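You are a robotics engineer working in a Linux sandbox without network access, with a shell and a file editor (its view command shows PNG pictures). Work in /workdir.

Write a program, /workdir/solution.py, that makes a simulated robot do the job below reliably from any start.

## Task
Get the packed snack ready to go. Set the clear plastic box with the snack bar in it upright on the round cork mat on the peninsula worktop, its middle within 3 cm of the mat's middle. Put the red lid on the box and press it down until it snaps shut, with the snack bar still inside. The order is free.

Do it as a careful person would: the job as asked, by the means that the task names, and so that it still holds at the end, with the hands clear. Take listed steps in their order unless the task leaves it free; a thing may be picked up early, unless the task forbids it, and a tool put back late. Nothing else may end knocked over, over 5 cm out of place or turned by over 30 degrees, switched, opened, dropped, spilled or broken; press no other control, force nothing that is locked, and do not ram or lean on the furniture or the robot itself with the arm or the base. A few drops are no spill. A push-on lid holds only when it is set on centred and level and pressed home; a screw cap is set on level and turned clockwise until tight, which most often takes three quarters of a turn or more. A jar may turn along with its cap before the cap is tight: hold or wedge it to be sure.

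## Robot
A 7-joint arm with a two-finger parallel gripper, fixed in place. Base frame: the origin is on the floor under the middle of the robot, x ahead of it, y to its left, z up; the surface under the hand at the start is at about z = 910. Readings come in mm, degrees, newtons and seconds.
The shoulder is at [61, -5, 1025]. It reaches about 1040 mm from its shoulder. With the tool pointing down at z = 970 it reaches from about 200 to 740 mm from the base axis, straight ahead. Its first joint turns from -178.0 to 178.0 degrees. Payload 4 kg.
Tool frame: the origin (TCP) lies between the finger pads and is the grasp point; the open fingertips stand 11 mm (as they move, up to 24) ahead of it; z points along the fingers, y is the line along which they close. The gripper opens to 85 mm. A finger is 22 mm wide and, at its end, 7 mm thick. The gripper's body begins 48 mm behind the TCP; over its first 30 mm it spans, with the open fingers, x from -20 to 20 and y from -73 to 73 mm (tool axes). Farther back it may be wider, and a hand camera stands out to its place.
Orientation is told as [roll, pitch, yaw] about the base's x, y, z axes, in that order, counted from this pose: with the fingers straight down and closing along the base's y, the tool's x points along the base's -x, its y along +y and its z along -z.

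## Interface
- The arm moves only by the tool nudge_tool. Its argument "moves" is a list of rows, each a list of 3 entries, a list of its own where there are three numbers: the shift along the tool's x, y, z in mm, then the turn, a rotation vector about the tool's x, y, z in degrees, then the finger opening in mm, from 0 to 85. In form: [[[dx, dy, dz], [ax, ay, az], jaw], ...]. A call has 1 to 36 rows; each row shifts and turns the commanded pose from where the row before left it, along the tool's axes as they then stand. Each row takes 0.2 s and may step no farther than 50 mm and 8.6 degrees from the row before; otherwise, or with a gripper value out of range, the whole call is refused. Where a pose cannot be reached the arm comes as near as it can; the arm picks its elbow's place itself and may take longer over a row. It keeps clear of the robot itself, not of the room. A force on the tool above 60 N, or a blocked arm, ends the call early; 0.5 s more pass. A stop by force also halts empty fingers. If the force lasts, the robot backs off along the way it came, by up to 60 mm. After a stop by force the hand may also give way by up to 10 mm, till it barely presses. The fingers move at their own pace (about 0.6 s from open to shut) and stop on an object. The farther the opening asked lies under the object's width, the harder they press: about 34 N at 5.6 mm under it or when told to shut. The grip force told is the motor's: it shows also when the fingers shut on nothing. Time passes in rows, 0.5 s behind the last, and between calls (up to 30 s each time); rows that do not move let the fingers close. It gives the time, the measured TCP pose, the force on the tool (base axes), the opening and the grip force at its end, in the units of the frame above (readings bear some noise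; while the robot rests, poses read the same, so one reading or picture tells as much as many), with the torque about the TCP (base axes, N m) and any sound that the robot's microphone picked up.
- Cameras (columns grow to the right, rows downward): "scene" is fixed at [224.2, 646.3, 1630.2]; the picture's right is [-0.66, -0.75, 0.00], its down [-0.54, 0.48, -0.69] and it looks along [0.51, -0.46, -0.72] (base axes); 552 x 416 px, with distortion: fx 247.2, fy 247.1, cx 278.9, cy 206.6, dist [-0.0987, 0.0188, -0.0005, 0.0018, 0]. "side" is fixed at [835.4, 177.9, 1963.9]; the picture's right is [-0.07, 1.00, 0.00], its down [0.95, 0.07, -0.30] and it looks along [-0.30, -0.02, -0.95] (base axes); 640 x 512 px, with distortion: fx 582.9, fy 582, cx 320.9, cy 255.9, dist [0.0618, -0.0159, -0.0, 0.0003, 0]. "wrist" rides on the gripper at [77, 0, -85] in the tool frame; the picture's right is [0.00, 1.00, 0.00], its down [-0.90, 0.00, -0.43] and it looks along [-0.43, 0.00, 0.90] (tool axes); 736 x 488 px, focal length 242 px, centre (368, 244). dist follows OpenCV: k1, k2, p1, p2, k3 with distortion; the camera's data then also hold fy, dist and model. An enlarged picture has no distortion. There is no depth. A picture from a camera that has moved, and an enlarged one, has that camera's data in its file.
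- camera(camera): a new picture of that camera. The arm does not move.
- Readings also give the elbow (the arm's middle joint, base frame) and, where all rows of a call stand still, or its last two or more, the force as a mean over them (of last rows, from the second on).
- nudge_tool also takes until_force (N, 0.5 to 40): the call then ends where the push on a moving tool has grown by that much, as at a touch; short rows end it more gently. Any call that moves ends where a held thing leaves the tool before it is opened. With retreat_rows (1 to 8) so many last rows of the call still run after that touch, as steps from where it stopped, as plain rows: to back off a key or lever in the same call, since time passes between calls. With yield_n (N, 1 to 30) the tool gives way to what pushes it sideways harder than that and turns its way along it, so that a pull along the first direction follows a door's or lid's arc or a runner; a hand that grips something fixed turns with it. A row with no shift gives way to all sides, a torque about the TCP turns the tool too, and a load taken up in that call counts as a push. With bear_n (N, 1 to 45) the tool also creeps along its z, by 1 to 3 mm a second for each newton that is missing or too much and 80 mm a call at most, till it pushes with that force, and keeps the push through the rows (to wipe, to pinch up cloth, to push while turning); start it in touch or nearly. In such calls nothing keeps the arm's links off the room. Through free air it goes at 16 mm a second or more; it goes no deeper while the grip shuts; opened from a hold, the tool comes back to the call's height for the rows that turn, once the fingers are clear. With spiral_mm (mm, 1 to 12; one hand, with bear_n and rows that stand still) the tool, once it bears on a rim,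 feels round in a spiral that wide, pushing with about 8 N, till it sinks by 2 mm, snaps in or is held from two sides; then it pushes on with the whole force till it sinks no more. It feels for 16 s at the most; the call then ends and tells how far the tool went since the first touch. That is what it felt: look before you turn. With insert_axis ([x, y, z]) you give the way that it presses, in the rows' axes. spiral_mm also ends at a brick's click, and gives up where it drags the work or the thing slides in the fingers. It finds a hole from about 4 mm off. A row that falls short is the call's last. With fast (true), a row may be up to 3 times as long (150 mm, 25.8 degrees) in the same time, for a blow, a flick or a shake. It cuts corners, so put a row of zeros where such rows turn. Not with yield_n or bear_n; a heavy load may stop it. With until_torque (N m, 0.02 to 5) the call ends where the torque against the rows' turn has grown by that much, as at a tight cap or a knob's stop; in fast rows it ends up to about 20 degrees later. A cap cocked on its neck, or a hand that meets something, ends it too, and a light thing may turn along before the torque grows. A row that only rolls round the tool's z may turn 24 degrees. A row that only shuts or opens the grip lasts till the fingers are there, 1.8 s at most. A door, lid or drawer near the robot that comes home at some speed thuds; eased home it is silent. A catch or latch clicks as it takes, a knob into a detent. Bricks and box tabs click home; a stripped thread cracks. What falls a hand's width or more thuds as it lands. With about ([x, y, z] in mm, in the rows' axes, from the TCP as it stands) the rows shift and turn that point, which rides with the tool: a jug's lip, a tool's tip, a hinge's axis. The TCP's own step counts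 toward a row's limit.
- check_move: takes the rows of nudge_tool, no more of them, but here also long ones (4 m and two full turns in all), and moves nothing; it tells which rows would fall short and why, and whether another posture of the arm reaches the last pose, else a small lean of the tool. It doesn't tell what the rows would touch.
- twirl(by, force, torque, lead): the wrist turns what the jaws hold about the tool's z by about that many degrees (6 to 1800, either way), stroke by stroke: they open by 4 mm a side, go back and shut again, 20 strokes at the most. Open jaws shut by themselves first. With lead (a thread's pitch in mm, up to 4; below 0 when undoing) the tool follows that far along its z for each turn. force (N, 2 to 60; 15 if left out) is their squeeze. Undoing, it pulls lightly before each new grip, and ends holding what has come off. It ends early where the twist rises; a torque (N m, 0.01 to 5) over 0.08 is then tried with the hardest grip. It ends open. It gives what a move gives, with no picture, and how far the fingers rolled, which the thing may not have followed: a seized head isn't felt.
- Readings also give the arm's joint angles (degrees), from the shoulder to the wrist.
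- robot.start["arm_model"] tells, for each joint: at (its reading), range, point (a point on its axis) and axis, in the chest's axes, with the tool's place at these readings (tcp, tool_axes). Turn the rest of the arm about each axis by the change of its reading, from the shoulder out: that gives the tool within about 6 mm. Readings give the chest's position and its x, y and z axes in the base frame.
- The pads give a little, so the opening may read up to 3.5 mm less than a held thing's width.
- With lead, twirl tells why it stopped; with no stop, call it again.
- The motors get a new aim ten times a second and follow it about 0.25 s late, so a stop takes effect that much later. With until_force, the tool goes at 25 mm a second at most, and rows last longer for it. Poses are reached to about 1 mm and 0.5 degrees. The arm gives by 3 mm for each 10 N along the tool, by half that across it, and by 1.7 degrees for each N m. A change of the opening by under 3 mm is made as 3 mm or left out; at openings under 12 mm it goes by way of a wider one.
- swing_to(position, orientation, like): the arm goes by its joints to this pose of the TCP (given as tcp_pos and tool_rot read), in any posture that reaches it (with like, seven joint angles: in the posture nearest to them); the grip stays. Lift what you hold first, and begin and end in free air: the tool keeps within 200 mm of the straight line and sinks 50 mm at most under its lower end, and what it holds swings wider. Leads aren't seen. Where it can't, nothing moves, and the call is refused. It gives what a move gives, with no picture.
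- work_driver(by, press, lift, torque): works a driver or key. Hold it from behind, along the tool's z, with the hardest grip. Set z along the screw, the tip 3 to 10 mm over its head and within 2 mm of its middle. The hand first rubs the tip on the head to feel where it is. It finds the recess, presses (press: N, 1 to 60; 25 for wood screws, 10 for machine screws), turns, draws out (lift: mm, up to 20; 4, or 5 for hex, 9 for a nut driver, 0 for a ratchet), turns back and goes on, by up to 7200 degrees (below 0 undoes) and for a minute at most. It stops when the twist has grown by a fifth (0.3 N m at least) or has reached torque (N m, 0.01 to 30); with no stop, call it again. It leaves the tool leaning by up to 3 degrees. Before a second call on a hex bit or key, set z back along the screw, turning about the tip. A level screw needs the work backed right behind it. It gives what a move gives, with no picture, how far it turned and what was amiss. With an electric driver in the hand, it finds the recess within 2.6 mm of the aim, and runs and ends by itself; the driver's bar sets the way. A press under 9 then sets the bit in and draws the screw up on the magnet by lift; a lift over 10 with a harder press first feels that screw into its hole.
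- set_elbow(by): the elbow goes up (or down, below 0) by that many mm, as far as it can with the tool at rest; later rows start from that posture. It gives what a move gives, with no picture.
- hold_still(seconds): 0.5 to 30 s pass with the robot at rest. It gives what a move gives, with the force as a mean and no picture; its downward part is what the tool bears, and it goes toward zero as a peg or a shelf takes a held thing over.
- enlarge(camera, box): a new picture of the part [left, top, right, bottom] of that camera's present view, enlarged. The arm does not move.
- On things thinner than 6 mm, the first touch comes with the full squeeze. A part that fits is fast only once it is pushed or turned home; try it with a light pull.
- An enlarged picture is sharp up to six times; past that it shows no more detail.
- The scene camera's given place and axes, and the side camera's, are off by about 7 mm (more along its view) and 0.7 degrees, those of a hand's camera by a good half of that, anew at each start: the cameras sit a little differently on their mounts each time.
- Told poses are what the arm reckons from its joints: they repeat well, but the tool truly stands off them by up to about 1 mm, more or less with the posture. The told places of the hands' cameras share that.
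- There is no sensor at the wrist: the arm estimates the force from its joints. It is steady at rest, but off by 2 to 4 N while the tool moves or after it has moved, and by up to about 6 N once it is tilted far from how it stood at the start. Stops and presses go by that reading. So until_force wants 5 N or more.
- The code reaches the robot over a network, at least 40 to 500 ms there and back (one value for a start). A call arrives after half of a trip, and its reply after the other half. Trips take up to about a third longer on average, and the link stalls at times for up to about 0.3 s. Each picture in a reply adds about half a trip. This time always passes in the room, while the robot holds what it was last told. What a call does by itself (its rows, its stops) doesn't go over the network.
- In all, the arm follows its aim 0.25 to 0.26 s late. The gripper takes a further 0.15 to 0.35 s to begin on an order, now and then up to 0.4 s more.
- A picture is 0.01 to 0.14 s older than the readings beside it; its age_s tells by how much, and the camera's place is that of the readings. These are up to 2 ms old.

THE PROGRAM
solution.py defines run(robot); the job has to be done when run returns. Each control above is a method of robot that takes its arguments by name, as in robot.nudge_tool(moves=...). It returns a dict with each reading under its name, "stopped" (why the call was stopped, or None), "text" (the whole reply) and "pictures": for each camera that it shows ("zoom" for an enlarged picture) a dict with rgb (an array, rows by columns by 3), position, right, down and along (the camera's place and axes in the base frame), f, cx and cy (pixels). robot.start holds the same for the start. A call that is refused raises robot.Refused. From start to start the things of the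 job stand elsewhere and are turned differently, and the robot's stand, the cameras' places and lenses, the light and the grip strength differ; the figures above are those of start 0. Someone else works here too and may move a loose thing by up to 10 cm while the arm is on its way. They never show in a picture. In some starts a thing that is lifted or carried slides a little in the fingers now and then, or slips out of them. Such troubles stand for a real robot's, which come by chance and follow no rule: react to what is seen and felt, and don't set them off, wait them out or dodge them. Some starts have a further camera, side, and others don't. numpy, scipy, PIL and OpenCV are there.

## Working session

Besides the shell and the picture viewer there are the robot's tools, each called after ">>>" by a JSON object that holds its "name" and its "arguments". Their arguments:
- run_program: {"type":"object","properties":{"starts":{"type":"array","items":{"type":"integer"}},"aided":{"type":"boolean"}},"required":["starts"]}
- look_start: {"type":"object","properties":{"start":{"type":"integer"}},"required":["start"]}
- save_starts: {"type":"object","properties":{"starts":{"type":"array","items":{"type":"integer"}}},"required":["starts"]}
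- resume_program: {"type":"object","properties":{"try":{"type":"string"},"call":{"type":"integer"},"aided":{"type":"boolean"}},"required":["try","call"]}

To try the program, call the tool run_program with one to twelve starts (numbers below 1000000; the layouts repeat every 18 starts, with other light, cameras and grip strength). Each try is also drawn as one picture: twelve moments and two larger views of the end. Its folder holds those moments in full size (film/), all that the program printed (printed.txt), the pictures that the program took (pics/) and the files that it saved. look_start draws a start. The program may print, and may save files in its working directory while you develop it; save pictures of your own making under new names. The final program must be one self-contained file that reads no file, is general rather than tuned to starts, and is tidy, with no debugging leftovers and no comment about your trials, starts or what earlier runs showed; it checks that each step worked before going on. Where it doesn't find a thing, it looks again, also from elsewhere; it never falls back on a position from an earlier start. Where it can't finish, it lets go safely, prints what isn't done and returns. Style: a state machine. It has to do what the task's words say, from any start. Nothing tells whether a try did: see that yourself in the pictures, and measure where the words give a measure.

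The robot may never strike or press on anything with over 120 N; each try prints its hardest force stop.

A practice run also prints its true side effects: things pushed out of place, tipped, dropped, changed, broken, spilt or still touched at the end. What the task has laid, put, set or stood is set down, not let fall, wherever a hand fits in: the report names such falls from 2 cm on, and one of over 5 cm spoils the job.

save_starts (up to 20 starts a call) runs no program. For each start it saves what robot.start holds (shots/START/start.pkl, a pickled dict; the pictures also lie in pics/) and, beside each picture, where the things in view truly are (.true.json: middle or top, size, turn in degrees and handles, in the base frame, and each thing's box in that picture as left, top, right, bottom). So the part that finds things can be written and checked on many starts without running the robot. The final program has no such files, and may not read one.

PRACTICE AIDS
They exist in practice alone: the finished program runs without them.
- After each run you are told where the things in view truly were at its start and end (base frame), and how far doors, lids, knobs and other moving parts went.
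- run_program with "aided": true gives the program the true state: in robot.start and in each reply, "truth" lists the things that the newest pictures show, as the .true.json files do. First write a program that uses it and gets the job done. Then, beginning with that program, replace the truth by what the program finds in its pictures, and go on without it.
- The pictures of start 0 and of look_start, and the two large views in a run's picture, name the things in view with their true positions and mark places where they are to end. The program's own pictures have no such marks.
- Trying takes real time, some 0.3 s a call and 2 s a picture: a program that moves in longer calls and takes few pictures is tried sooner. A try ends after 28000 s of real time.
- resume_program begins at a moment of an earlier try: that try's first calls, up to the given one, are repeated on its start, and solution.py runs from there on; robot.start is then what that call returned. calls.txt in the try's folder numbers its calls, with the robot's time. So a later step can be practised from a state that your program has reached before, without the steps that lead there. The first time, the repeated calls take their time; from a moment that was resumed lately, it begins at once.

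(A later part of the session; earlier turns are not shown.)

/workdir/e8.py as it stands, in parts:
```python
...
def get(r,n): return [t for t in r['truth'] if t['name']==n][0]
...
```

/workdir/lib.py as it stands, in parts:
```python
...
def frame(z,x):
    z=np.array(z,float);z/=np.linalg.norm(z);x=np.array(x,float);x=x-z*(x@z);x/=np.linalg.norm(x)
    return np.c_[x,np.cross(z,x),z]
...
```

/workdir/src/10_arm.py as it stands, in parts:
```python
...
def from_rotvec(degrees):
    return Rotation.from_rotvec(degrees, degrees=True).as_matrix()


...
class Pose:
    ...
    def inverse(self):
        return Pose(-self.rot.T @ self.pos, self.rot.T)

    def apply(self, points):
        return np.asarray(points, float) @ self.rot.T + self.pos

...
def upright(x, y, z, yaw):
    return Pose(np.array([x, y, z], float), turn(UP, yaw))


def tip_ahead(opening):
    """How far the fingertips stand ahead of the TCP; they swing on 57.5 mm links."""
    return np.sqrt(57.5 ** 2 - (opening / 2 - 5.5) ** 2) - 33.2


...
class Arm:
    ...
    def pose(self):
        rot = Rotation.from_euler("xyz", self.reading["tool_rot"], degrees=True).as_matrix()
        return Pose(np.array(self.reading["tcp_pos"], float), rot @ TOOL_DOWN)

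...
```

View /workdir/pics/a.png

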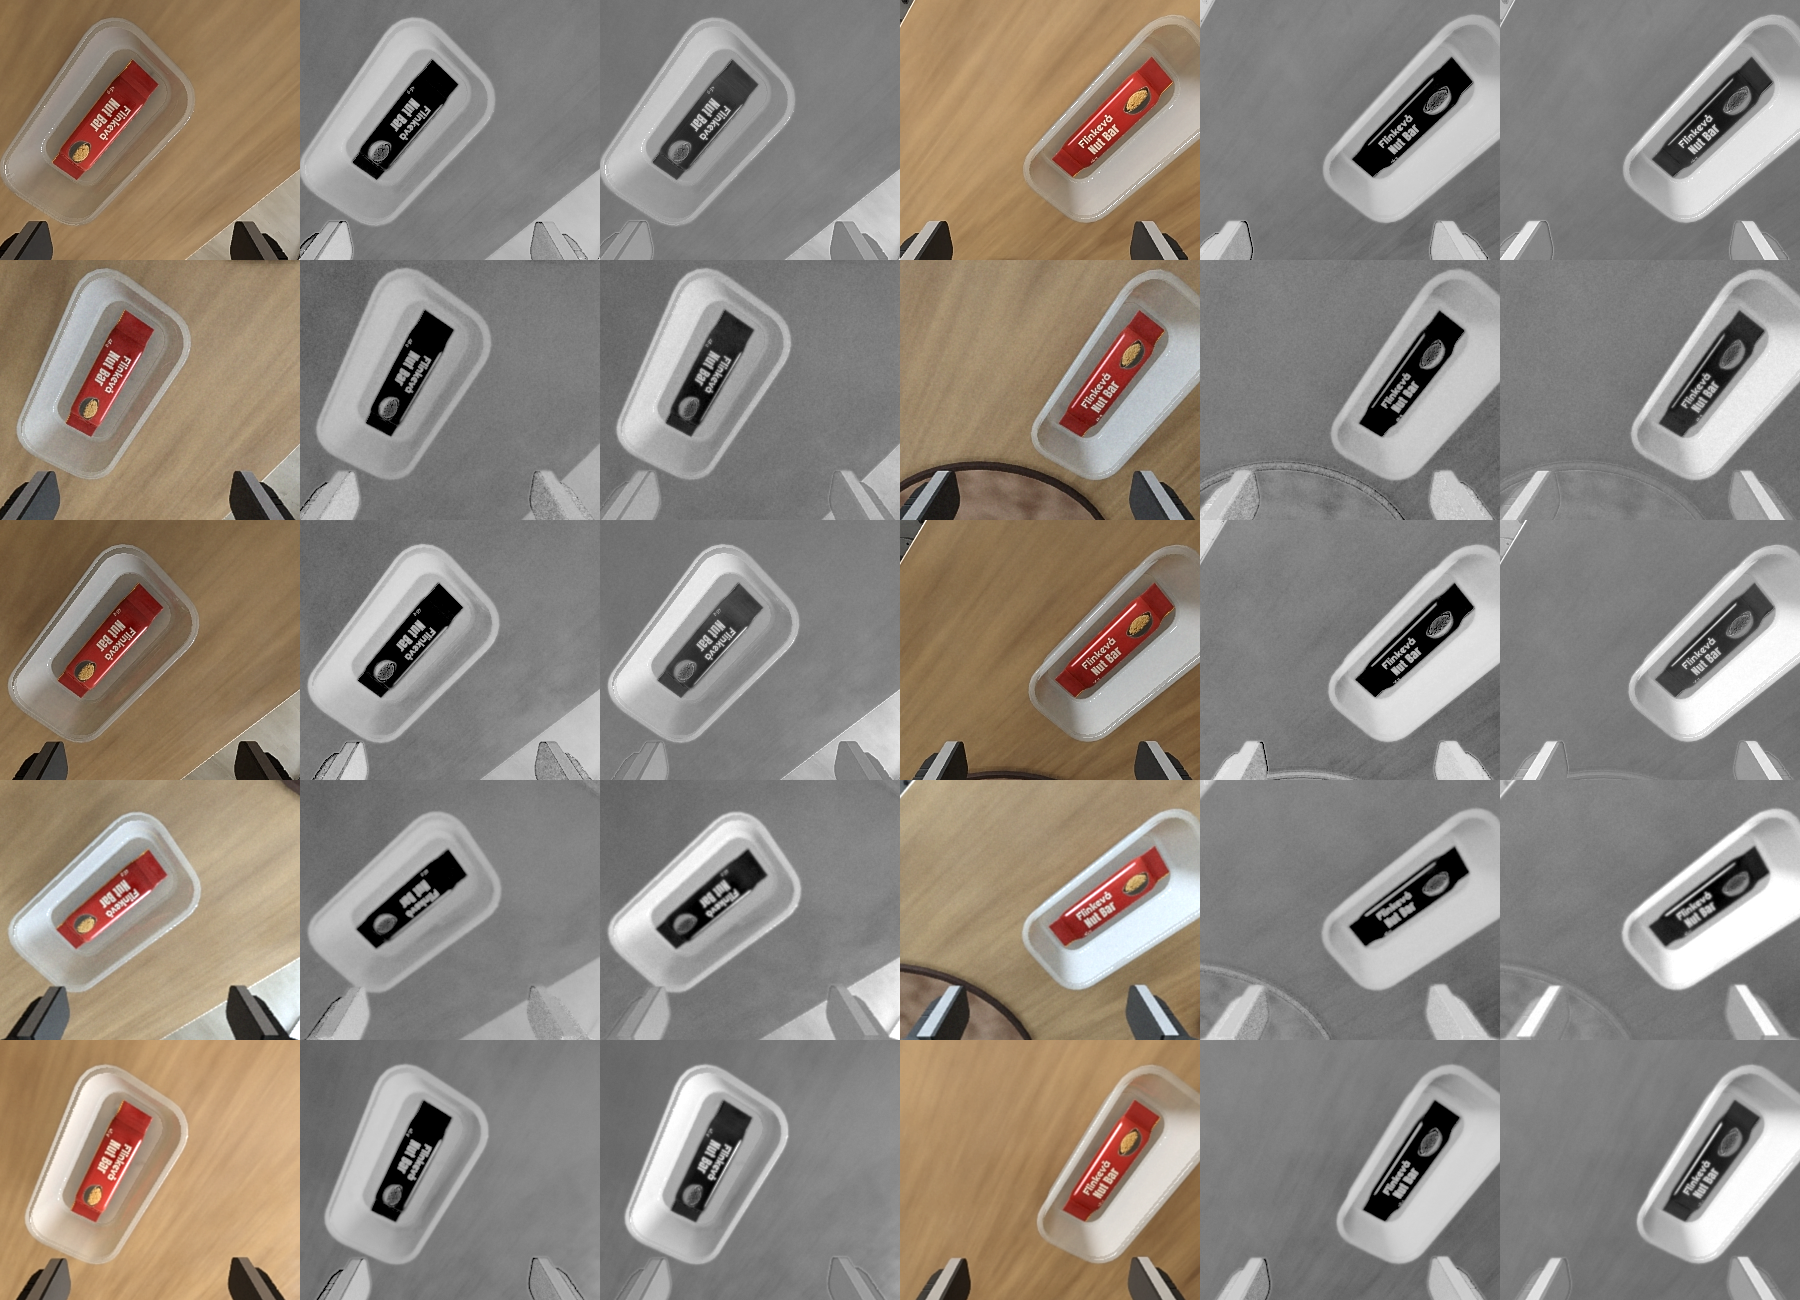

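```bash
cd /workdir; cat > src/20_vision.py <<'E'
# ------------------------------------------------------------------ shapes

def ring(z, half_length, half_width, radius, per_corner=9):
    """Points of a level rounded rectangle."""
    points = []
    for quarter, (sx, sy) in enumerate(((1, 1), (-1, 1), (-1, -1), (1, -1))):
        a = np.radians(90 * quarter + np.linspace(0, 90, per_corner))
        points.append(np.c_[sx * (half_length - radius) + radius * np.cos(a),
                            sy * (half_width - radius) + radius * np.sin(a), np.full(per_corner, float(z))])
    return np.vstack(points)


def block(xs, ys, zs):
    return np.array(list(itertools.product(xs, ys, zs)), float)


@dataclass(frozen=True)
class Shape:
    """Convex parts; the origin is under the middle, where the thing stands, and x runs along it."""
    parts: tuple
    cue: str            # the colour cue that is high on the thing
    contrast: float     # its least step at the outline


def lid_shape(p=(85, 49, 25, 33.0 - 10, 3, 3, 24, 87, 21)):
    l, w, r, zs, inset, _, tw, tx, tz = p
    body = np.vstack([ring(10, l, w, r), ring(zs, l, w, r), ring(zs + 0.7 * (27 - zs), l - 0.3 * inset, w - 0.3 * inset, r - 0.3 * inset),
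                      ring(27, l - inset, w - inset, r - inset)])
    return Shape((body, block((85, tx), (-tw, tw), (0, tz)), block((-tx, -85), (-tw, tw), (0, tz))), "red", 0.25)


def box_shape(p=(81, 45, 22, 55, 60, 70, 34, 14, 76, 40)):
    l, w, r, z0, z1, bl, bw, br, tl, tw = p
    return Shape((np.vstack([ring(z0, l, w, r), ring(z1, l, w, r)]),
                  np.vstack([ring(2, bl, bw, br), ring(56, tl, tw, r - 5)])), "grey", 0.09)


LID = lid_shape()
BOX = box_shape()
MAT = Shape((np.vstack([ring(z, 180, 180, 180, 24) for z in (0, 6)]),), "dark", 0.2)


def gripper_parts(opening):
    """Convex parts that cover the fingers and the gripper's body, in the tool frame."""
    inner, tip = opening / 2, tip_ahead(opening)
    parts = [block((-30, 30), (-38, 38), (-75, -60)), block((-20, 20), (-20, 20), (-75, -47))]
    for s in (-1, 1):
        pad = block((-11, 11), (s * inner, s * (inner + 7)), (tip, tip - 38))
        joint = block((-14, 14), (s * (inner + 3), s * (inner + 17)), (tip - 38, tip - 52))
        knuckle = block((-20, 20), (s * 6, s * 22), (-80,))
        elbow = block((-14, 14), (s * (inner + 24), s * (inner + 38)), (tip - 50,))
        parts += [np.vstack([pad, joint[joint[:, 2] > tip - 40]]), np.vstack([joint * (1.4, 1, 1), knuckle]),
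                  np.vstack([joint, elbow]), np.vstack([elbow, block((-14, 14), (s * 45, s * 72), (-85,))])]
    return parts


# ------------------------------------------------------------------ vision

class View:
    """A picture with its camera, split into colour cues that shading hardly changes."""

    def __init__(self, picture, camera=None):
        self.rgb = np.asarray(picture["rgb"], np.float32)
        self.camera = camera or Pose(np.asarray(picture["position"], float),
                                     np.c_[picture["right"], picture["down"], picture["along"]])
        self.focal = np.array([picture["f"], picture.get("fy", picture["f"])])
        self.centre = np.array([picture["cx"], picture["cy"]]) - 0.5
        self.dist = picture.get("dist")
        self.clear = np.ones(self.rgb.shape[:2], np.float32)
        r, g, b = np.moveaxis(np.log(cv2.GaussianBlur(self.rgb, (0, 0), 0.7) + 10), 2, 0)
        self.cues = {"red": r - g, "grey": b - r, "dark": -g}

    def project(self, points, camera=None):
        camera = camera or self.camera
        p = (np.asarray(points, float) - camera.pos) @ camera.rot
        xy = p[..., :2] / np.maximum(p[..., 2:], 1.0)
        if self.dist is not None:
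            k1, k2, p1, p2, k3 = self.dist
            x, y = xy[..., 0], xy[..., 1]
            r2 = np.minimum(x * x + y * y, 3.0)
            gain = 1 + r2 * (k1 + r2 * (k2 + r2 * k3))
            xy = np.stack([x * gain + 2 * p1 * x * y + p2 * (r2 + 2 * x * x),
                           y * gain + p1 * (r2 + 2 * y * y) + 2 * p2 * x * y], -1)
        return xy * self.focal + self.centre

    def hide(self, parts, margin):
        """Marks what the given convex parts (base frame) cover as unusable."""
        for part in parts:
            hull = cv2.convexHull(np.clip(self.project(part), -5000, 5000).round().astype(np.int32))
            cv2.fillConvexPoly(self.clear, hull, 0)
            cv2.polylines(self.clear, [hull], True, 0, 2 * margin + 1)

    @staticmethod
    def sample(image, pixels):
        return ndimage.map_coordinates(image, [pixels[..., 1], pixels[..., 0]], order=1, cval=0.0)


def outline(view, shape, pose, spacing=3.0):
    """Points of the shape (its own frame) that form its outline in the view, with outward normals."""
    flats = [view.project(pose.apply(part)) for part in shape.parts]
    hulls = [cv2.convexHull(f.astype(np.float32), returnPoints=False)[:, 0] for f in flats]
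    points, normals = [], []
    for i, (part, f, hull) in enumerate(zip(shape.parts, flats, hulls)):
        loop = np.r_[hull, hull[0]]
        edges = np.diff(f[loop], axis=0)
        lengths = np.linalg.norm(edges, axis=1) + 1e-9
        ends = np.cumsum(lengths)
        at = np.arange(spacing / 2, ends[-1], max(spacing, ends[-1] / 400))
        k = np.searchsorted(ends, at)
        share = (1 - (ends[k] - at) / lengths[k])[:, None]
        where = f[loop[k]] + share * edges[k]
        keep = np.ones(len(at), bool)
        for j, (other, other_hull) in enumerate(zip(flats, hulls)):
            if j != i:
                corners = other[other_hull]
                sides = np.roll(corners, -1, axis=0) - corners
                sides /= np.linalg.norm(sides, axis=1)[:, None] + 1e-9
                gaps = where[:, None] - corners
                keep &= (gaps[..., 0] * sides[:, 1] - gaps[..., 1] * sides[:, 0]).max(axis=1) > 0
        points.append((part[loop[k]] + share * (part[loop[k + 1]] - part[loop[k]]))[keep])
        normals.append((np.c_[edges[k, 1], -edges[k, 0]] / lengths[k, None])[keep])
    return np.vstack(points), np.vstack(normals)


def find_edges(view, shape, pose, reach):
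    """Looks up to reach pixels across the expected outline for the step in the shape's cue.

    Returns the outline's visible points, their normals, the edge pixels and whether a step was found."""
    points, normals = outline(view, shape, pose)
    pixels = view.project(pose.apply(points))
    offsets = np.arange(-reach - 2, reach + 2.01, 0.5)
    lines = pixels[:, None] + offsets[:, None] * normals[:, None]
    clear = view.sample(view.clear, lines) > 0.99
    cue = view.sample(view.cues[shape.cue], lines)
    steps = np.where(clear[:, :-8] & clear[:, 8:], cue[:, :-8] - cue[:, 8:], 0.0)
    if shape.cue == "grey":
        steps[view.sample(view.cues["red"], lines[:, 8:]) > np.median(view.cues["red"]) + 0.3] = 0
    favoured = np.minimum(steps, 2.5 * shape.contrast) * (1 - 0.3 * np.abs(offsets[4:-4]) / reach) + 0.1 * steps
    best = favoured.argmax(axis=1)
    rows = np.arange(len(best))
    found = steps[rows, best] > shape.contrast
    edges = lines[rows, best + 4]
    near = np.arange(-3, 3.01, 0.5)
    for _ in range(2):
        lines = edges[:, None] + near[:, None] * normals[:, None]
        colours = np.stack([view.sample(view.rgb[..., c], lines) for c in range(3)], -1)
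        outside = colours[:, -2:].mean(axis=1) + 10
        plus, minus = {"red": (0, 1), "grey": (2, 0), "dark": (None, 1)}[shape.cue]
        level = -colours[..., minus] if plus is None else \
            colours[..., plus] - colours[..., minus] * (outside[:, plus] / outside[:, minus])[:, None]
        slope = np.maximum(level[:, :-1] - level[:, 1:], 0) ** 2 + 1e-9
        edges = edges + normals * (slope @ (near[1:] - 0.25) / slope.sum(axis=1))[:, None]
    seen = clear[:, len(offsets) // 2 - 6:len(offsets) // 2 + 7].all(axis=1)
    found &= (view.sample(view.clear, lines) > 0.99).all(axis=1)
    return points[seen], normals[seen], edges[seen], found[seen], len(points)


E
cat > ba.py <<'E'
import pickle,sys
exec(open('src/10_arm.py').read()); exec(open('src/20_vision.py').read())
from scipy.optimize import least_squares
np.set_printoptions(suppress=True,precision=2,linewidth=170)
MOUNT=Pose(np.array([77.,0,-85]),np.c_[[0,1,0],[-0.9027,0,-0.4303],[-0.4303,0,0.9027]])
def adj(d): return Pose(np.array(d[:3]),from_rotvec(d[3:6]))
starts=[1,2,7,10,15]
data={s:pickle.load(open(f'runs/010_start{s}/data.pkl','rb')) for s in starts}
def cam(d,delta,mode):
    tool=Pose(d['pos'],d['rot'])
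    p=d['pic']; told=Pose(p['position'],Rotation.from_matrix(np.c_[p['right'],p['down'],p['along']]).as_matrix())
    if mode=='A': return told@adj(delta)
    if mode=='B': return tool@MOUNT@adj(delta)
    if mode=='C': return Pose(tool.apply(MOUNT.pos),told.rot)@adj(delta)
def tr(D,n):
    for d in D:
        for t in d['truth']:
            if t['name']==n: return t
def fit(s,mode,shapes,x=None,show=False):
    D=data[s]
    T={n:np.r_[tr(D,m)['centre'][:2],910,90] for n,m in (('box','food box'),('lid','lid'))}
    views=[(d,View(d['pic'])) for d in D if d['tag'] in T]
    first=x is None
    if first: x=np.zeros(14)
    def obj(n,x): return upright(*(T[n]+(x[6:10] if n=='box' else x[10:14])))
    for reach in ((14,8,4,3) if first else (3,)):
        obs=[]
        for d,v in views:
            v.camera=cam(d,x[:6],mode); v.clear[:]=1
            tool=v.camera@(MOUNT@adj(x[:6])).inverse()
            v.hide([tool.apply(p) for p in gripper_parts(d['width'])],4)
            P,N,E,F,_=find_edges(v,shapes[d['tag']],obj(d['tag'],x),reach)
            obs.append((d,v,P[F],N[F],E[F]))
        def res(x,split=False):
            r=[((v.project(obj(d['tag'],x).apply(P),cam(d,x[:6],mode))-E)*N).sum(1) for d,v,P,N,E in obs]
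            return r if split else np.concatenate(r)
        x=least_squares(res,x,loss='soft_l1',f_scale=0.5).x
    r=res(x,True)
    if show: print(s,mode,x[:6],x[6:10],x[10:],np.array([np.sqrt(np.mean(np.minimum(a**2,4))) for a in r]))
    return x,obs,obj
if __name__=='__main__':
    shapes={'box':BOX,'lid':LID}
    for s in starts:
        for mode in 'ABC': x,obs,obj=fit(s,mode,shapes,show=True)
    ims=[]
    for d,v,P,N,E in obs[::2]+obs[-2:-1]:
        im=v.rgb[...,::-1]*(0.6+0.6*v.clear[...,None]); im=cv2.resize(im,None,fx=2,fy=2)
        for p in v.project(obj(d['tag'],x).apply(P)): cv2.circle(im,tuple((p*2+0.5).round().astype(int)),1,(0,255,0),-1)
        ims.append(cv2.resize(im[100:,200:1300],None,fx=0.6,fy=0.6,interpolation=cv2.INTER_AREA))
    cv2.imwrite('pics/a.png',np.vstack([np.hstack(ims[:3]),np.hstack(ims[3:6])]).clip(0,255).astype('uint8'))
E
time python3 ba.py
```

```text
1 A [ 2.82 -2.95 11.34  0.4   0.05 -0.11] [ 0.62  1.63 -8.12  0.04] [ 0.83  1.16 -8.55  0.06] [0.82 0.9  0.71 0.68 0.57 0.74 0.84 0.65 0.95 0.59]
1 B [ 1.13 -9.08 24.44  0.43  0.63 -1.17] [ -0.18   1.03 -22.23   1.26] [  0.97   0.68 -22.84   1.32] [0.8  0.97 0.76 0.66 0.57 0.74 0.85 0.75 0.83 0.58]
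1 C [ 1.67 -3.26 12.75  0.48  0.47 -0.94] [-0.07  0.71 -9.4   0.95] [ 0.79  0.26 -9.96  1.03] [0.81 0.96 0.74 0.65 0.57 0.73 0.84 0.71 0.85 0.58]
2 A [   0.99   60.76 -118.89    0.32    0.19   -0.14] [ -1.04   0.1  131.2    0.3 ] [ -0.38  -0.28 130.35   0.26] [0.8  0.96 0.81 0.84 0.71 0.8  0.91 0.79 0.92 0.46]
2 B [   1.28   59.2  -116.16    0.24   -0.07    0.51] [  0.14   0.2  128.04  -0.31] [  0.51  -0.25 127.05  -0.37] [0.84 0.95 0.77 0.86 0.71 0.85 0.9  0.73 0.83 0.45]
2 C [   1.09   65.74 -130.09    0.22   -0.02    0.56] [  0.24   0.27 143.56  -0.41] [  0.55  -0.15 142.55  -0.46] [0.83 0.95 0.79 0.84 0.67 0.92 0.92 0.71 0.86 0.47]
7 A [ -3.17 -23.7   43.71   0.09   0.44  -0.02] [ -1.04   0.71 -50.91   0.16] [ -0.29   0.24 -51.93   0.11] [0.78 0.94 0.72 0.98 0.67 0.91 0.84 0.72 0.97 0.64]
7 B [-2.38 -7.32 10.36  0.19  0.2   0.38] [ -0.     0.3  -13.65  -0.21] [  0.7   -0.03 -14.92  -0.31] [0.87 1.04 0.72 0.98 0.61 1.03 0.86 0.71 1.01 0.57]
7 C [ -2.98 -23.96  44.81   0.13   0.39   0.2 ] [  0.15   0.38 -51.81  -0.07] [  0.94  -0.16 -53.3   -0.13] [0.82 1.01 0.72 0.96 0.6  0.93 0.97 0.69 0.95 0.57]
10 A [-0.35  5.05 -8.28  0.51  0.24 -0.12] [ 0.62 -0.34 -2.27  0.47] [ 1.85  0.06 -4.64  0.54] [0.91 0.97 0.85 0.75 0.64 0.81 1.12 0.61 1.06 0.54]
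10 B [ 0.69  4.02 -6.48  0.42 -0.01 -0.04] [-0.22  0.21 -4.07  0.27] [ 0.83  0.1  -6.23  0.27] [1.03 0.98 0.87 0.81 0.57 0.82 1.11 0.78 0.98 0.45]
10 C [ 0.78  3.33 -7.71  0.15 -0.14  0.43] [ 0.14  0.34 -2.77 -0.17] [ 0.82 -0.22 -5.06 -0.17] [0.93 1.07 0.86 0.79 0.59 0.88 1.18 0.78 0.93 0.45]
15 A [-0.62 -2.76 -7.55  0.26  0.14  0.25] [ 0.64  1.31 -2.61 -0.03] [ 2.01  0.75 -4.57 -0.3 ] [0.83 1.   0.84 0.94 0.68 1.1  1.18 0.69 1.09 0.54]
15 B [-2.34 -0.62 -9.12  0.48  0.61 -0.01] [-0.    0.73 -0.31  0.37] [ 1.27  0.41 -2.31  0.21] [0.93 1.   0.78 0.97 0.67 1.09 1.01 0.69 1.05 0.67]
15 C [-1.6  -0.92 -9.86  0.37  0.45 -0.08] [-0.22  0.3   0.35  0.39] [ 1.27 -0.1  -1.79  0.19] [0.95 1.04 0.83 0.99 0.65 1.09 1.15 0.69 1.01 0.64]
real	0m24.925s
user	0m27.091s
sys	0m0.508s
```

View /workdir/pics/a.png

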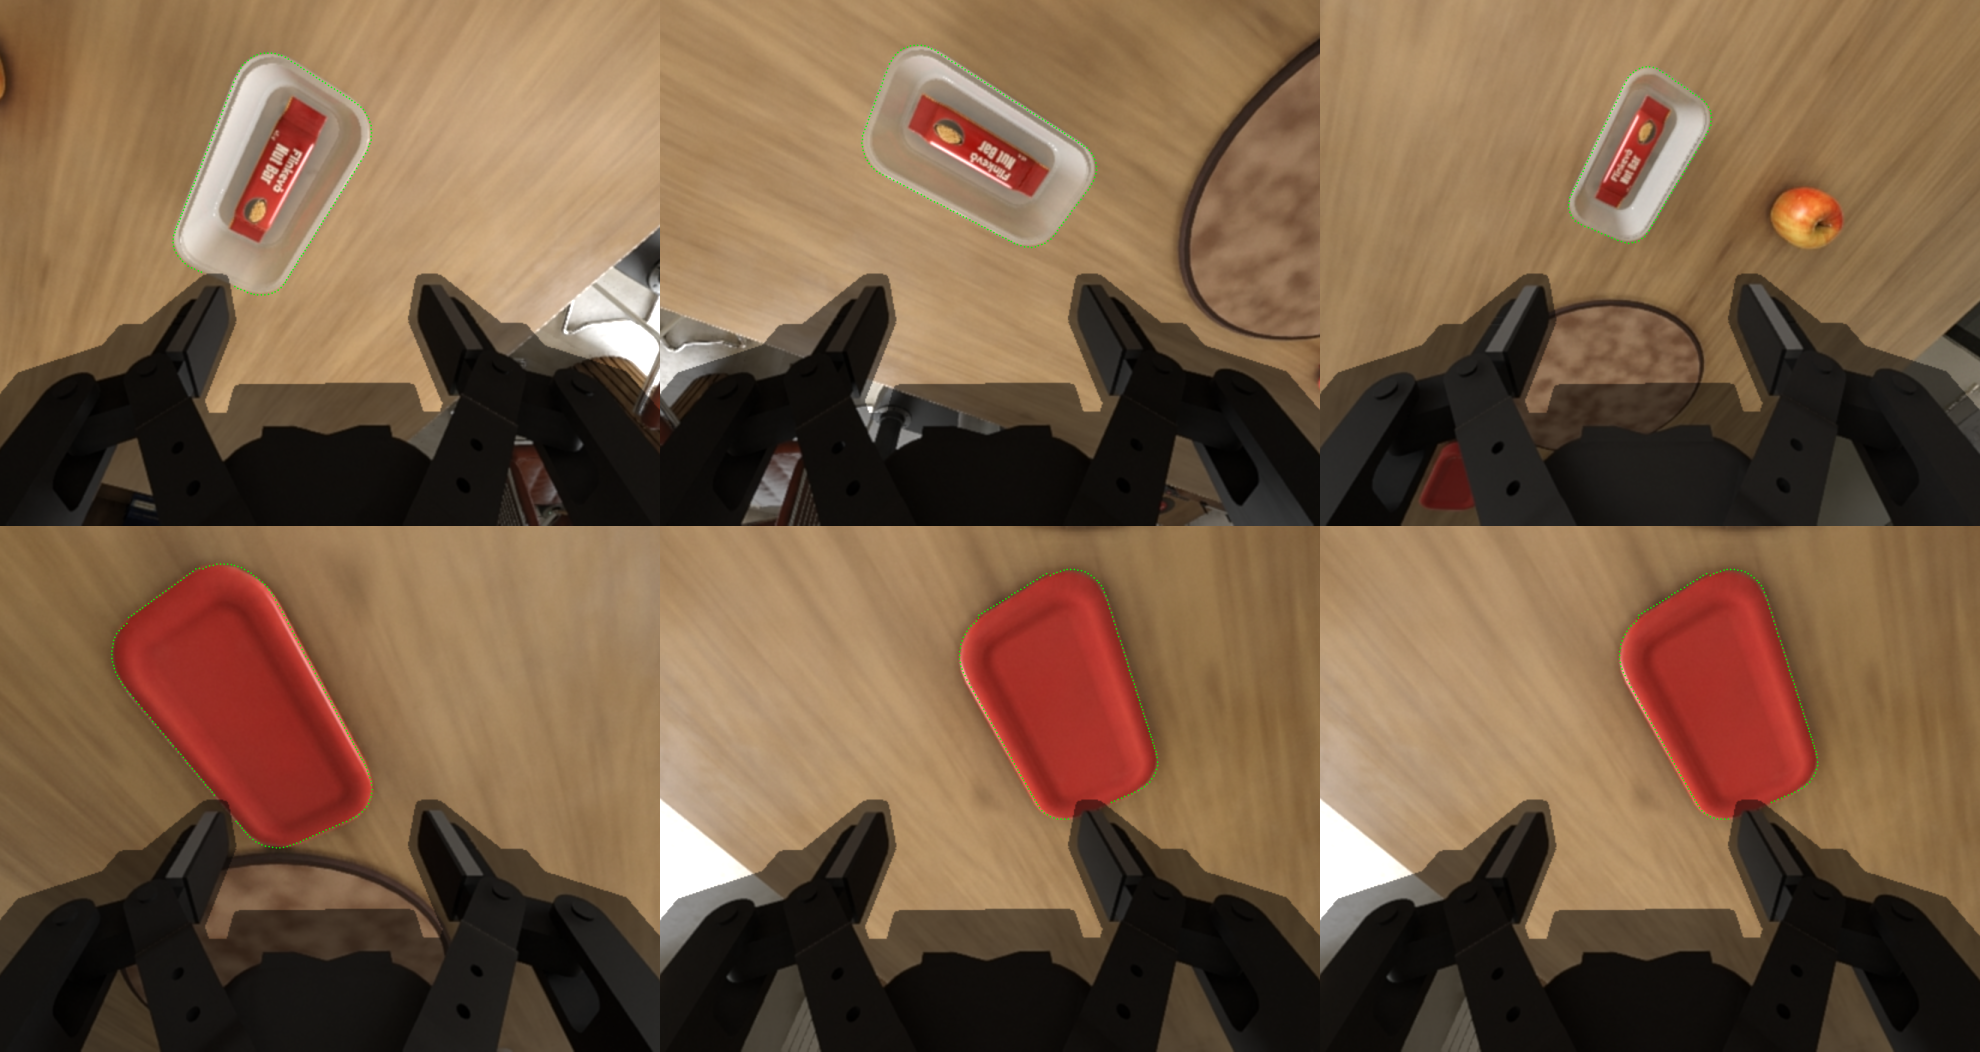

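```bash
cd /workdir; ls . src; cat > ba2.py <<'E'
exec(open('ba.py').read().split("def fit(")[0])
def lid_shape(p):
    l,w,r,zs,inset,tw,tx,tz,dl=p
    body=np.vstack([ring(10,l,w,r),ring(zs,l-dl,w-dl,r-dl),ring(zs+0.7*(27-zs),l-dl-0.3*inset,w-dl-0.3*inset,r-dl-0.3*inset),ring(27,l-dl-inset,w-dl-inset,r-dl-inset)])
    return Shape((body,block((l-1,tx),(-tw,tw),(0,tz)),block((-tx,1-l),(-tw,tw),(0,tz))),"red",0.25)
lp=np.array([85,49,25,23,3,24,87,21,0.]); bp=np.array([81,45,22,55,60,70,34,14,76,40.])
lp0=lp.copy(); bp0=bp.copy()
mode=sys.argv[1]
X={s:np.zeros(12) for s in starts}
T={s:{n:np.r_[tr(data[s],m)['centre'][:2],90] for n,m in (('box','food box'),('lid','lid'))} for s in starts}
V={s:[(d,View(d['pic'])) for d in data[s] if d['tag'] in('box','lid')] for s in starts}
def obj(s,n,x):
    a=T[s][n]+(x[6:9] if n=='box' else x[9:12]); return upright(a[0],a[1],910,a[2])
def support(v,shape,pose,N,E,P):
    # signed distance of edge pixel to the shape's outline, by the support function of the nearest part
    out=[]
    for part in shape.parts:
        f=v.project(pose.apply(part)); out.append((f@N.T).max(0)-(E*N).sum(1))
    return np.array(out)
for it,reach in enumerate((14,8,4,3,3,3,3)):
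    sh={'box':box_shape(bp),'lid':lid_shape(lp)}
    obs={}
    for s in starts:
        obs[s]=[]
        for d,v in V[s]:
            x=X[s]; v.camera=cam(d,x[:6],mode); v.clear[:]=1
            tool=v.camera@(MOUNT@adj(x[:6])).inverse()
            v.hide([tool.apply(p) for p in gripper_parts(d['width'])],4)
            pose=obj(s,d['tag'],x)
            P,N,E,F,_=find_edges(v,sh[d['tag']],pose,reach); P,N,E=P[F],N[F],E[F]
            own=np.abs(support(v,sh[d['tag']],pose,N,v.project(pose.apply(P)),P)).argmin(0)
            obs[s].append((d,v,P,N,E,own))
    def res(z,split=False):
        l,b=z[:9],z[9:19]; sh={'box':box_shape(b),'lid':lid_shape(l)}; r=[]
        for i,s in enumerate(starts):
            x=z[19+12*i:31+12*i]
            for d,v,P,N,E,own in obs[s]:
                v.camera=cam(d,x[:6],mode)
                r.append(support(v,sh[d['tag']],obj(s,d['tag'],x),N,E,P)[own,np.arange(len(own))])
        if split: return r
        w=0.3 if it>1 else 30
        return np.concatenate(r+[w*(l-lp0),w*(b-bp0)])
    z=least_squares(res,np.r_[lp,bp,np.concatenate([X[s] for s in starts])],loss='soft_l1',f_scale=0.5,max_nfev=6).x
    lp,bp=z[:9],z[9:19]
    for i,s in enumerate(starts): X[s]=z[19+12*i:31+12*i]
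r=res(z,True)
print(mode,'lid',lp,'box',bp)
for i,s in enumerate(starts): print(s,X[s][:6],X[s][6:],np.array([np.sqrt(np.mean(np.minimum(a**2,4))) for a in r[10*i:10*i+10]]))
print('rms',np.sqrt(np.mean(np.minimum(np.concatenate(r)**2,4))))
pickle.dump((lp,bp,X),open(f'ba_{mode}.pkl','wb'))
E
export OMP_NUM_THREADS=1; (python3 ba2.py A > A.txt & python3 ba2.py B > B.txt; wait); python3 ba2.py C > C.txt; cat A.txt B.txt C.txt
```

```text
.:
ba.py
e1.py
e2.py
e3.py
e4.py
e5.py
e6.py
e7.py
e8.py
lib.py
mk.sh
mont.py
pics
runs
shots
solution.py
src
start0
summ.py
t.py

src:
10_arm.py
20_vision.py
A lid [84.41 48.3  28.17 23.21  5.41 24.64 85.02 22.74 -0.17] box [80.99 45.19 25.67 55.09 58.67 69.9  35.27 14.09 76.   40.  ]
1 [ 2.76 -0.4   6.1   0.26  0.07 -0.13] [0.32 1.51 0.35 0.36 1.38 0.5 ] [0.31 0.37 0.24 0.29 0.46 0.46 0.34 0.35 0.37 0.24]
2 [ 1.24  1.66  1.41 -0.21  0.09  0.17] [-1.18  0.02  0.17 -1.06  0.31 -0.55] [0.24 0.26 0.34 0.25 0.17 0.48 0.45 0.41 0.4  0.28]
7 [-2.54 -2.38 -0.14  0.03  0.35 -0.2 ] [-1.44  0.67  0.31 -0.75  0.58  0.03] [0.12 0.17 0.15 0.28 0.16 0.88 0.62 0.49 0.42 0.35]
10 [ 0.11  3.77 -8.7   0.    0.04  0.37] [ 0.78 -0.83 -0.38  0.84 -0.3   0.13] [0.37 0.26 0.35 0.25 0.29 0.79 1.04 0.53 0.72 0.27]
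15 [-1.12 -2.05 -7.84  0.19  0.29  0.07] [0.3  1.31 0.57 1.29 1.12 0.23] [0.2  0.29 0.27 0.32 0.21 1.03 0.95 0.56 0.64 0.41]
rms 0.4672484515137274
B lid [84.81 48.63 28.81 23.45  5.5  24.45 84.94 22.85  0.26] box [80.85 45.05 25.62 55.48 58.94 69.95 34.89 14.04 76.   40.01]
1 [ 1.73 -1.01  6.57  0.13  0.43 -0.66] [-0.33  0.46  0.91  0.18  0.61  0.92] [0.45 0.33 0.35 0.41 0.62 0.26 0.33 0.35 0.35 0.38]
2 [ 1.68  2.3   1.55 -0.1  -0.06  0.07] [-0.58  0.25  0.09  0.04  0.68  0.33] [0.21 0.24 0.26 0.23 0.16 0.36 0.51 0.46 0.5  0.31]
7 [-1.53 -2.5   0.07  0.   -0.01  0.57] [-0.18 -0.09 -0.48 -0.04  0.06 -0.58] [0.27 0.46 0.21 0.31 0.34 0.56 0.41 0.47 0.39 0.32]
10 [ 0.84  3.65 -8.26 -0.05 -0.08  0.2 ] [-0.22 -0.32 -0.27 -0.19 -0.04 -0.4 ] [0.46 0.25 0.29 0.41 0.26 0.93 0.95 0.58 0.69 0.41]
15 [-1.83 -1.26 -7.53  0.31  0.5  -0.05] [-0.38  0.54  0.62  0.4   0.62  0.48] [0.44 0.58 0.41 0.46 0.32 0.91 0.39 0.59 0.56 0.52]
rms 0.4591507309007189
C lid [84.65 48.64 28.54 23.12  5.45 24.25 85.   22.46  0.13] box [80.81 45.09 25.61 55.07 58.97 69.98 34.99 14.02 76.   40.  ]
1 [ 2.03 -0.39  6.58  0.28  0.36 -0.7 ] [-0.3   0.28  0.93  0.17  0.34  1.18] [0.49 0.33 0.3  0.32 0.37 0.42 0.36 0.32 0.52 0.39]
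2 [ 1.37  1.93  1.82 -0.17 -0.    0.23] [-0.28  0.52 -0.1  -0.01  0.89  0.41] [0.27 0.19 0.24 0.22 0.16 0.5  0.49 0.46 0.6  0.33]
7 [-1.97 -2.14  0.12  0.08  0.15  0.34] [-0.13  0.08 -0.48  0.18  0.01 -0.25] [0.29 0.44 0.21 0.39 0.35 0.62 0.41 0.52 0.45 0.47]
10 [ 1.03  2.67 -8.26 -0.27 -0.25  0.72] [ 0.16 -0.26 -0.65 -0.18 -0.33 -0.23] [0.54 0.25 0.31 0.3  0.3  1.03 0.95 0.66 0.86 0.55]
15 [-1.38 -1.21 -7.32  0.35  0.43 -0.34] [-0.66  0.27  0.87  0.42  0.3   0.4 ] [0.34 0.42 0.38 0.39 0.27 0.92 0.61 0.6  0.66 0.56]
rms 0.48674103789031864
```

```bash
cd /workdir && ls && cat src/10_arm.py
```

```text
A.txt
B.txt
C.txt
ba.py
ba2.py
ba_A.pkl
ba_B.pkl
ba_C.pkl
e1.py
e2.py
e3.py
e4.py
e5.py
e6.py
e7.py
e8.py
lib.py
mk.sh
mont.py
pics
runs
shots
solution.py
src
start0
summ.py
t.py
import itertools
from dataclasses import dataclass

import cv2
import numpy as np
from scipy import ndimage
from scipy.spatial.transform import Rotation

UP = np.array([0.0, 0.0, 1.0])
TOOL_DOWN = np.diag([-1.0, 1.0, -1.0])


# ---------------------------------------------------------------- geometry

def turn(axis, degrees):
    axis = np.asarray(axis, float)
    return Rotation.from_rotvec(axis / np.linalg.norm(axis) * np.radians(degrees)).as_matrix()


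def rotvec(matrix):
    return Rotation.from_matrix(matrix).as_rotvec(degrees=True)


def from_rotvec(degrees):
    return Rotation.from_rotvec(degrees, degrees=True).as_matrix()


def unit(v):
    return v / max(np.linalg.norm(v), 1e-9)


def flat(v):
    return np.array([v[0], v[1], 0.0])


def heading(v):
    return np.degrees(np.arctan2(v[1], v[0]))


def angle_between(a, b):
    return np.degrees(np.arccos(np.clip(unit(a) @ unit(b), -1, 1)))


def shortest_turn(a, b):
    """Rotation vector (degrees) that takes direction a to direction b."""
    return unit(np.cross(a, b)) * angle_between(a, b)


@dataclass(frozen=True)
class Pose:
    pos: np.ndarray
    rot: np.ndarray

    def __matmul__(self, other):
        return Pose(self.pos + self.rot @ other.pos, self.rot @ other.rot)

    def inverse(self):
        return Pose(-self.rot.T @ self.pos, self.rot.T)

    def apply(self, points):
        return np.asarray(points, float) @ self.rot.T + self.pos

    def shifted(self, by):
        return Pose(self.pos + by, self.rot)

    def raised(self, height):
        return self.shifted(UP * height)

    def at_height(self, z):
        return self.raised(z - self.pos[2])

    @property
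    def tilt(self):
        return angle_between(self.rot[:, 2], UP)

    @property
    def yaw(self):
        return heading(self.rot[:, 0])


def upright(x, y, z, yaw):
    return Pose(np.array([x, y, z], float), turn(UP, yaw))


def tip_ahead(opening):
    """How far the fingertips stand ahead of the TCP; they swing on 57.5 mm links."""
    return np.sqrt(57.5 ** 2 - (opening / 2 - 5.5) ** 2) - 33.2


# --------------------------------------------------------------------- arm

class Setback(Exception):
    """A step did not work; the job goes on from a new look."""


class Arm:
    """Moves the tool along straight lines and keeps track of the commanded pose."""

    def __init__(self, robot):
        self.robot = robot
        self.reading = robot.start
        self.aim = self.pose
        self.jaw = float(np.clip(self.width, 0, 85))
        model = robot.start["arm_model"]
        joints = np.array(model["point"])
        self.shoulder = joints[1] + robot.start["chest position"]
        self.upper_arm = np.linalg.norm(joints[3] - joints[1])
        self.forearm = np.linalg.norm(joints[5] - joints[3])
        self.hand = np.linalg.norm(model["tcp"] - joints[5])

    @property
    def pose(self):
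        rot = Rotation.from_euler("xyz", self.reading["tool_rot"], degrees=True).as_matrix()
        return Pose(np.array(self.reading["tcp_pos"], float), rot @ TOOL_DOWN)

    @property
    def width(self):
        return self.reading["width"]

    @property
    def force(self):
        return np.array(self.reading.get("mean force", self.reading["contact_force"]), float)

    def outward(self, point):
        return unit(flat(point - self.shoulder))

    def lean_and_roll(self, pose):
        """Splits an orientation into its lean from straight down and the last joint's angle."""
        lean = shortest_turn(-UP, pose.rot[:, 2])
        camera_side = from_rotvec(-lean) @ pose.rot[:, 0]
        return lean, (heading(camera_side) - heading(self.outward(pose.pos)) + 180) % 360 - 180

    def pose_for(self, pos, lean, roll):
        yaw = heading(self.outward(pos)) + roll + 180
        return Pose(np.asarray(pos, float), from_rotvec(lean) @ turn(UP, yaw) @ TOOL_DOWN)

    def posture(self, pose):
        """Approximate joint angles for a pose with the elbow up, and the arm's spare length."""
        wrist = pose.pos - self.hand * pose.rot[:, 2]
        a, b, c = self.upper_arm, self.forearm, np.linalg.norm(wrist - self.shoulder)
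        spare = a + b - c
        c = np.clip(c, abs(a - b) + 1, a + b - 0.1)
        elbow = 180 - np.degrees(np.arccos((a * a + b * b - c * c) / (2 * a * b)))
        pitch = angle_between(UP, wrist - self.shoulder) - np.degrees(np.arccos((a * a + c * c - b * b) / (2 * a * c)))
        out = self.outward(wrist)
        forearm = turn(np.cross(UP, out), pitch + elbow) @ UP
        bend = angle_between(forearm, pose.rot[:, 2])
        return [heading(out), pitch, 0.0, elbow, 0.0, bend, self.lean_and_roll(pose)[1]], spare

    def reaches(self, *poses, spare=18):
        for pose in poses:
            joints, left = self.posture(pose)
            if left < spare or joints[3] > 138 or joints[5] > 112 or abs(joints[6]) > 155:
                return False
        return True

    def line(self, start, end, step, turn_step=7.0):
        """Poses along a straight line, the roll going the way that the last joint allows."""
        lean0, roll0 = self.lean_and_roll(start)
        lean1, roll1 = self.lean_and_roll(end)
        swept = abs(roll1 - roll0 + heading(self.outward(end.pos)) - heading(self.outward(start.pos)))
        rows = int(np.ceil(max(np.linalg.norm(end.pos - start.pos) / step,
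                               (swept + np.linalg.norm(lean1 - lean0)) / turn_step, 1)))
        yaw0, yaw1 = (heading(self.outward(p.pos)) + r + 180 for p, r in ((start, roll0), (end, roll1)))
        return [Pose(start.pos + s * (end.pos - start.pos),
                     from_rotvec(lean0 + s * (lean1 - lean0)) @ turn(UP, yaw0 + s * (yaw1 - yaw0)) @ TOOL_DOWN)
                for s in np.arange(1, rows + 1) / rows]

    def follow(self, poses, pressing=False, **options):
        """Runs through the poses, one a row. Returns why the arm stopped early, or None."""
        for first in range(0, len(poses), 36):
            rows = []
            for pose in poses[first:first + 36]:
                step = self.aim.inverse() @ pose
                rows.append([step.pos.tolist(), rotvec(step.rot).tolist(), self.jaw])
                self.aim = pose
            self.reading = self.robot.nudge_tool(moves=rows, **options)
            if self.reading["stopped"]:
                self.aim = self.pose
                return self.reading["stopped"]
            if any(key.startswith("out of reach") for key in self.reading):
                self.aim = self.pose
                raise Setback("the arm fell short of its aim")
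        if not pressing:
            miss = self.aim.inverse() @ self.pose
            self.aim = self.aim @ Pose(0.25 * miss.pos, from_rotvec(0.25 * rotvec(miss.rot)))
        return None

    def move(self, *goals, step=45.0, jaw=None, **options):
        if jaw is not None:
            self.jaw = float(jaw)
        poses = [self.aim]
        for goal in goals:
            poses += self.line(poses[-1], goal, step)
        return self.follow(poses[1:], **options)

    def grip(self, opening):
        self.jaw = float(opening)
        self.follow([self.aim], pressing=True)

    def swing(self, pose):
        """Goes to a pose in free air in the plain elbow-up posture."""
        orientation = Rotation.from_matrix(pose.rot @ TOOL_DOWN).as_euler("xyz", degrees=True)
        try:
            self.reading = self.robot.swing_to(position=pose.pos.tolist(), orientation=orientation.tolist(),
                                               like=[float(q) for q in self.posture(pose)[0]])
            self.aim = self.pose
        except self.robot.Refused:
            self.move(pose)
```

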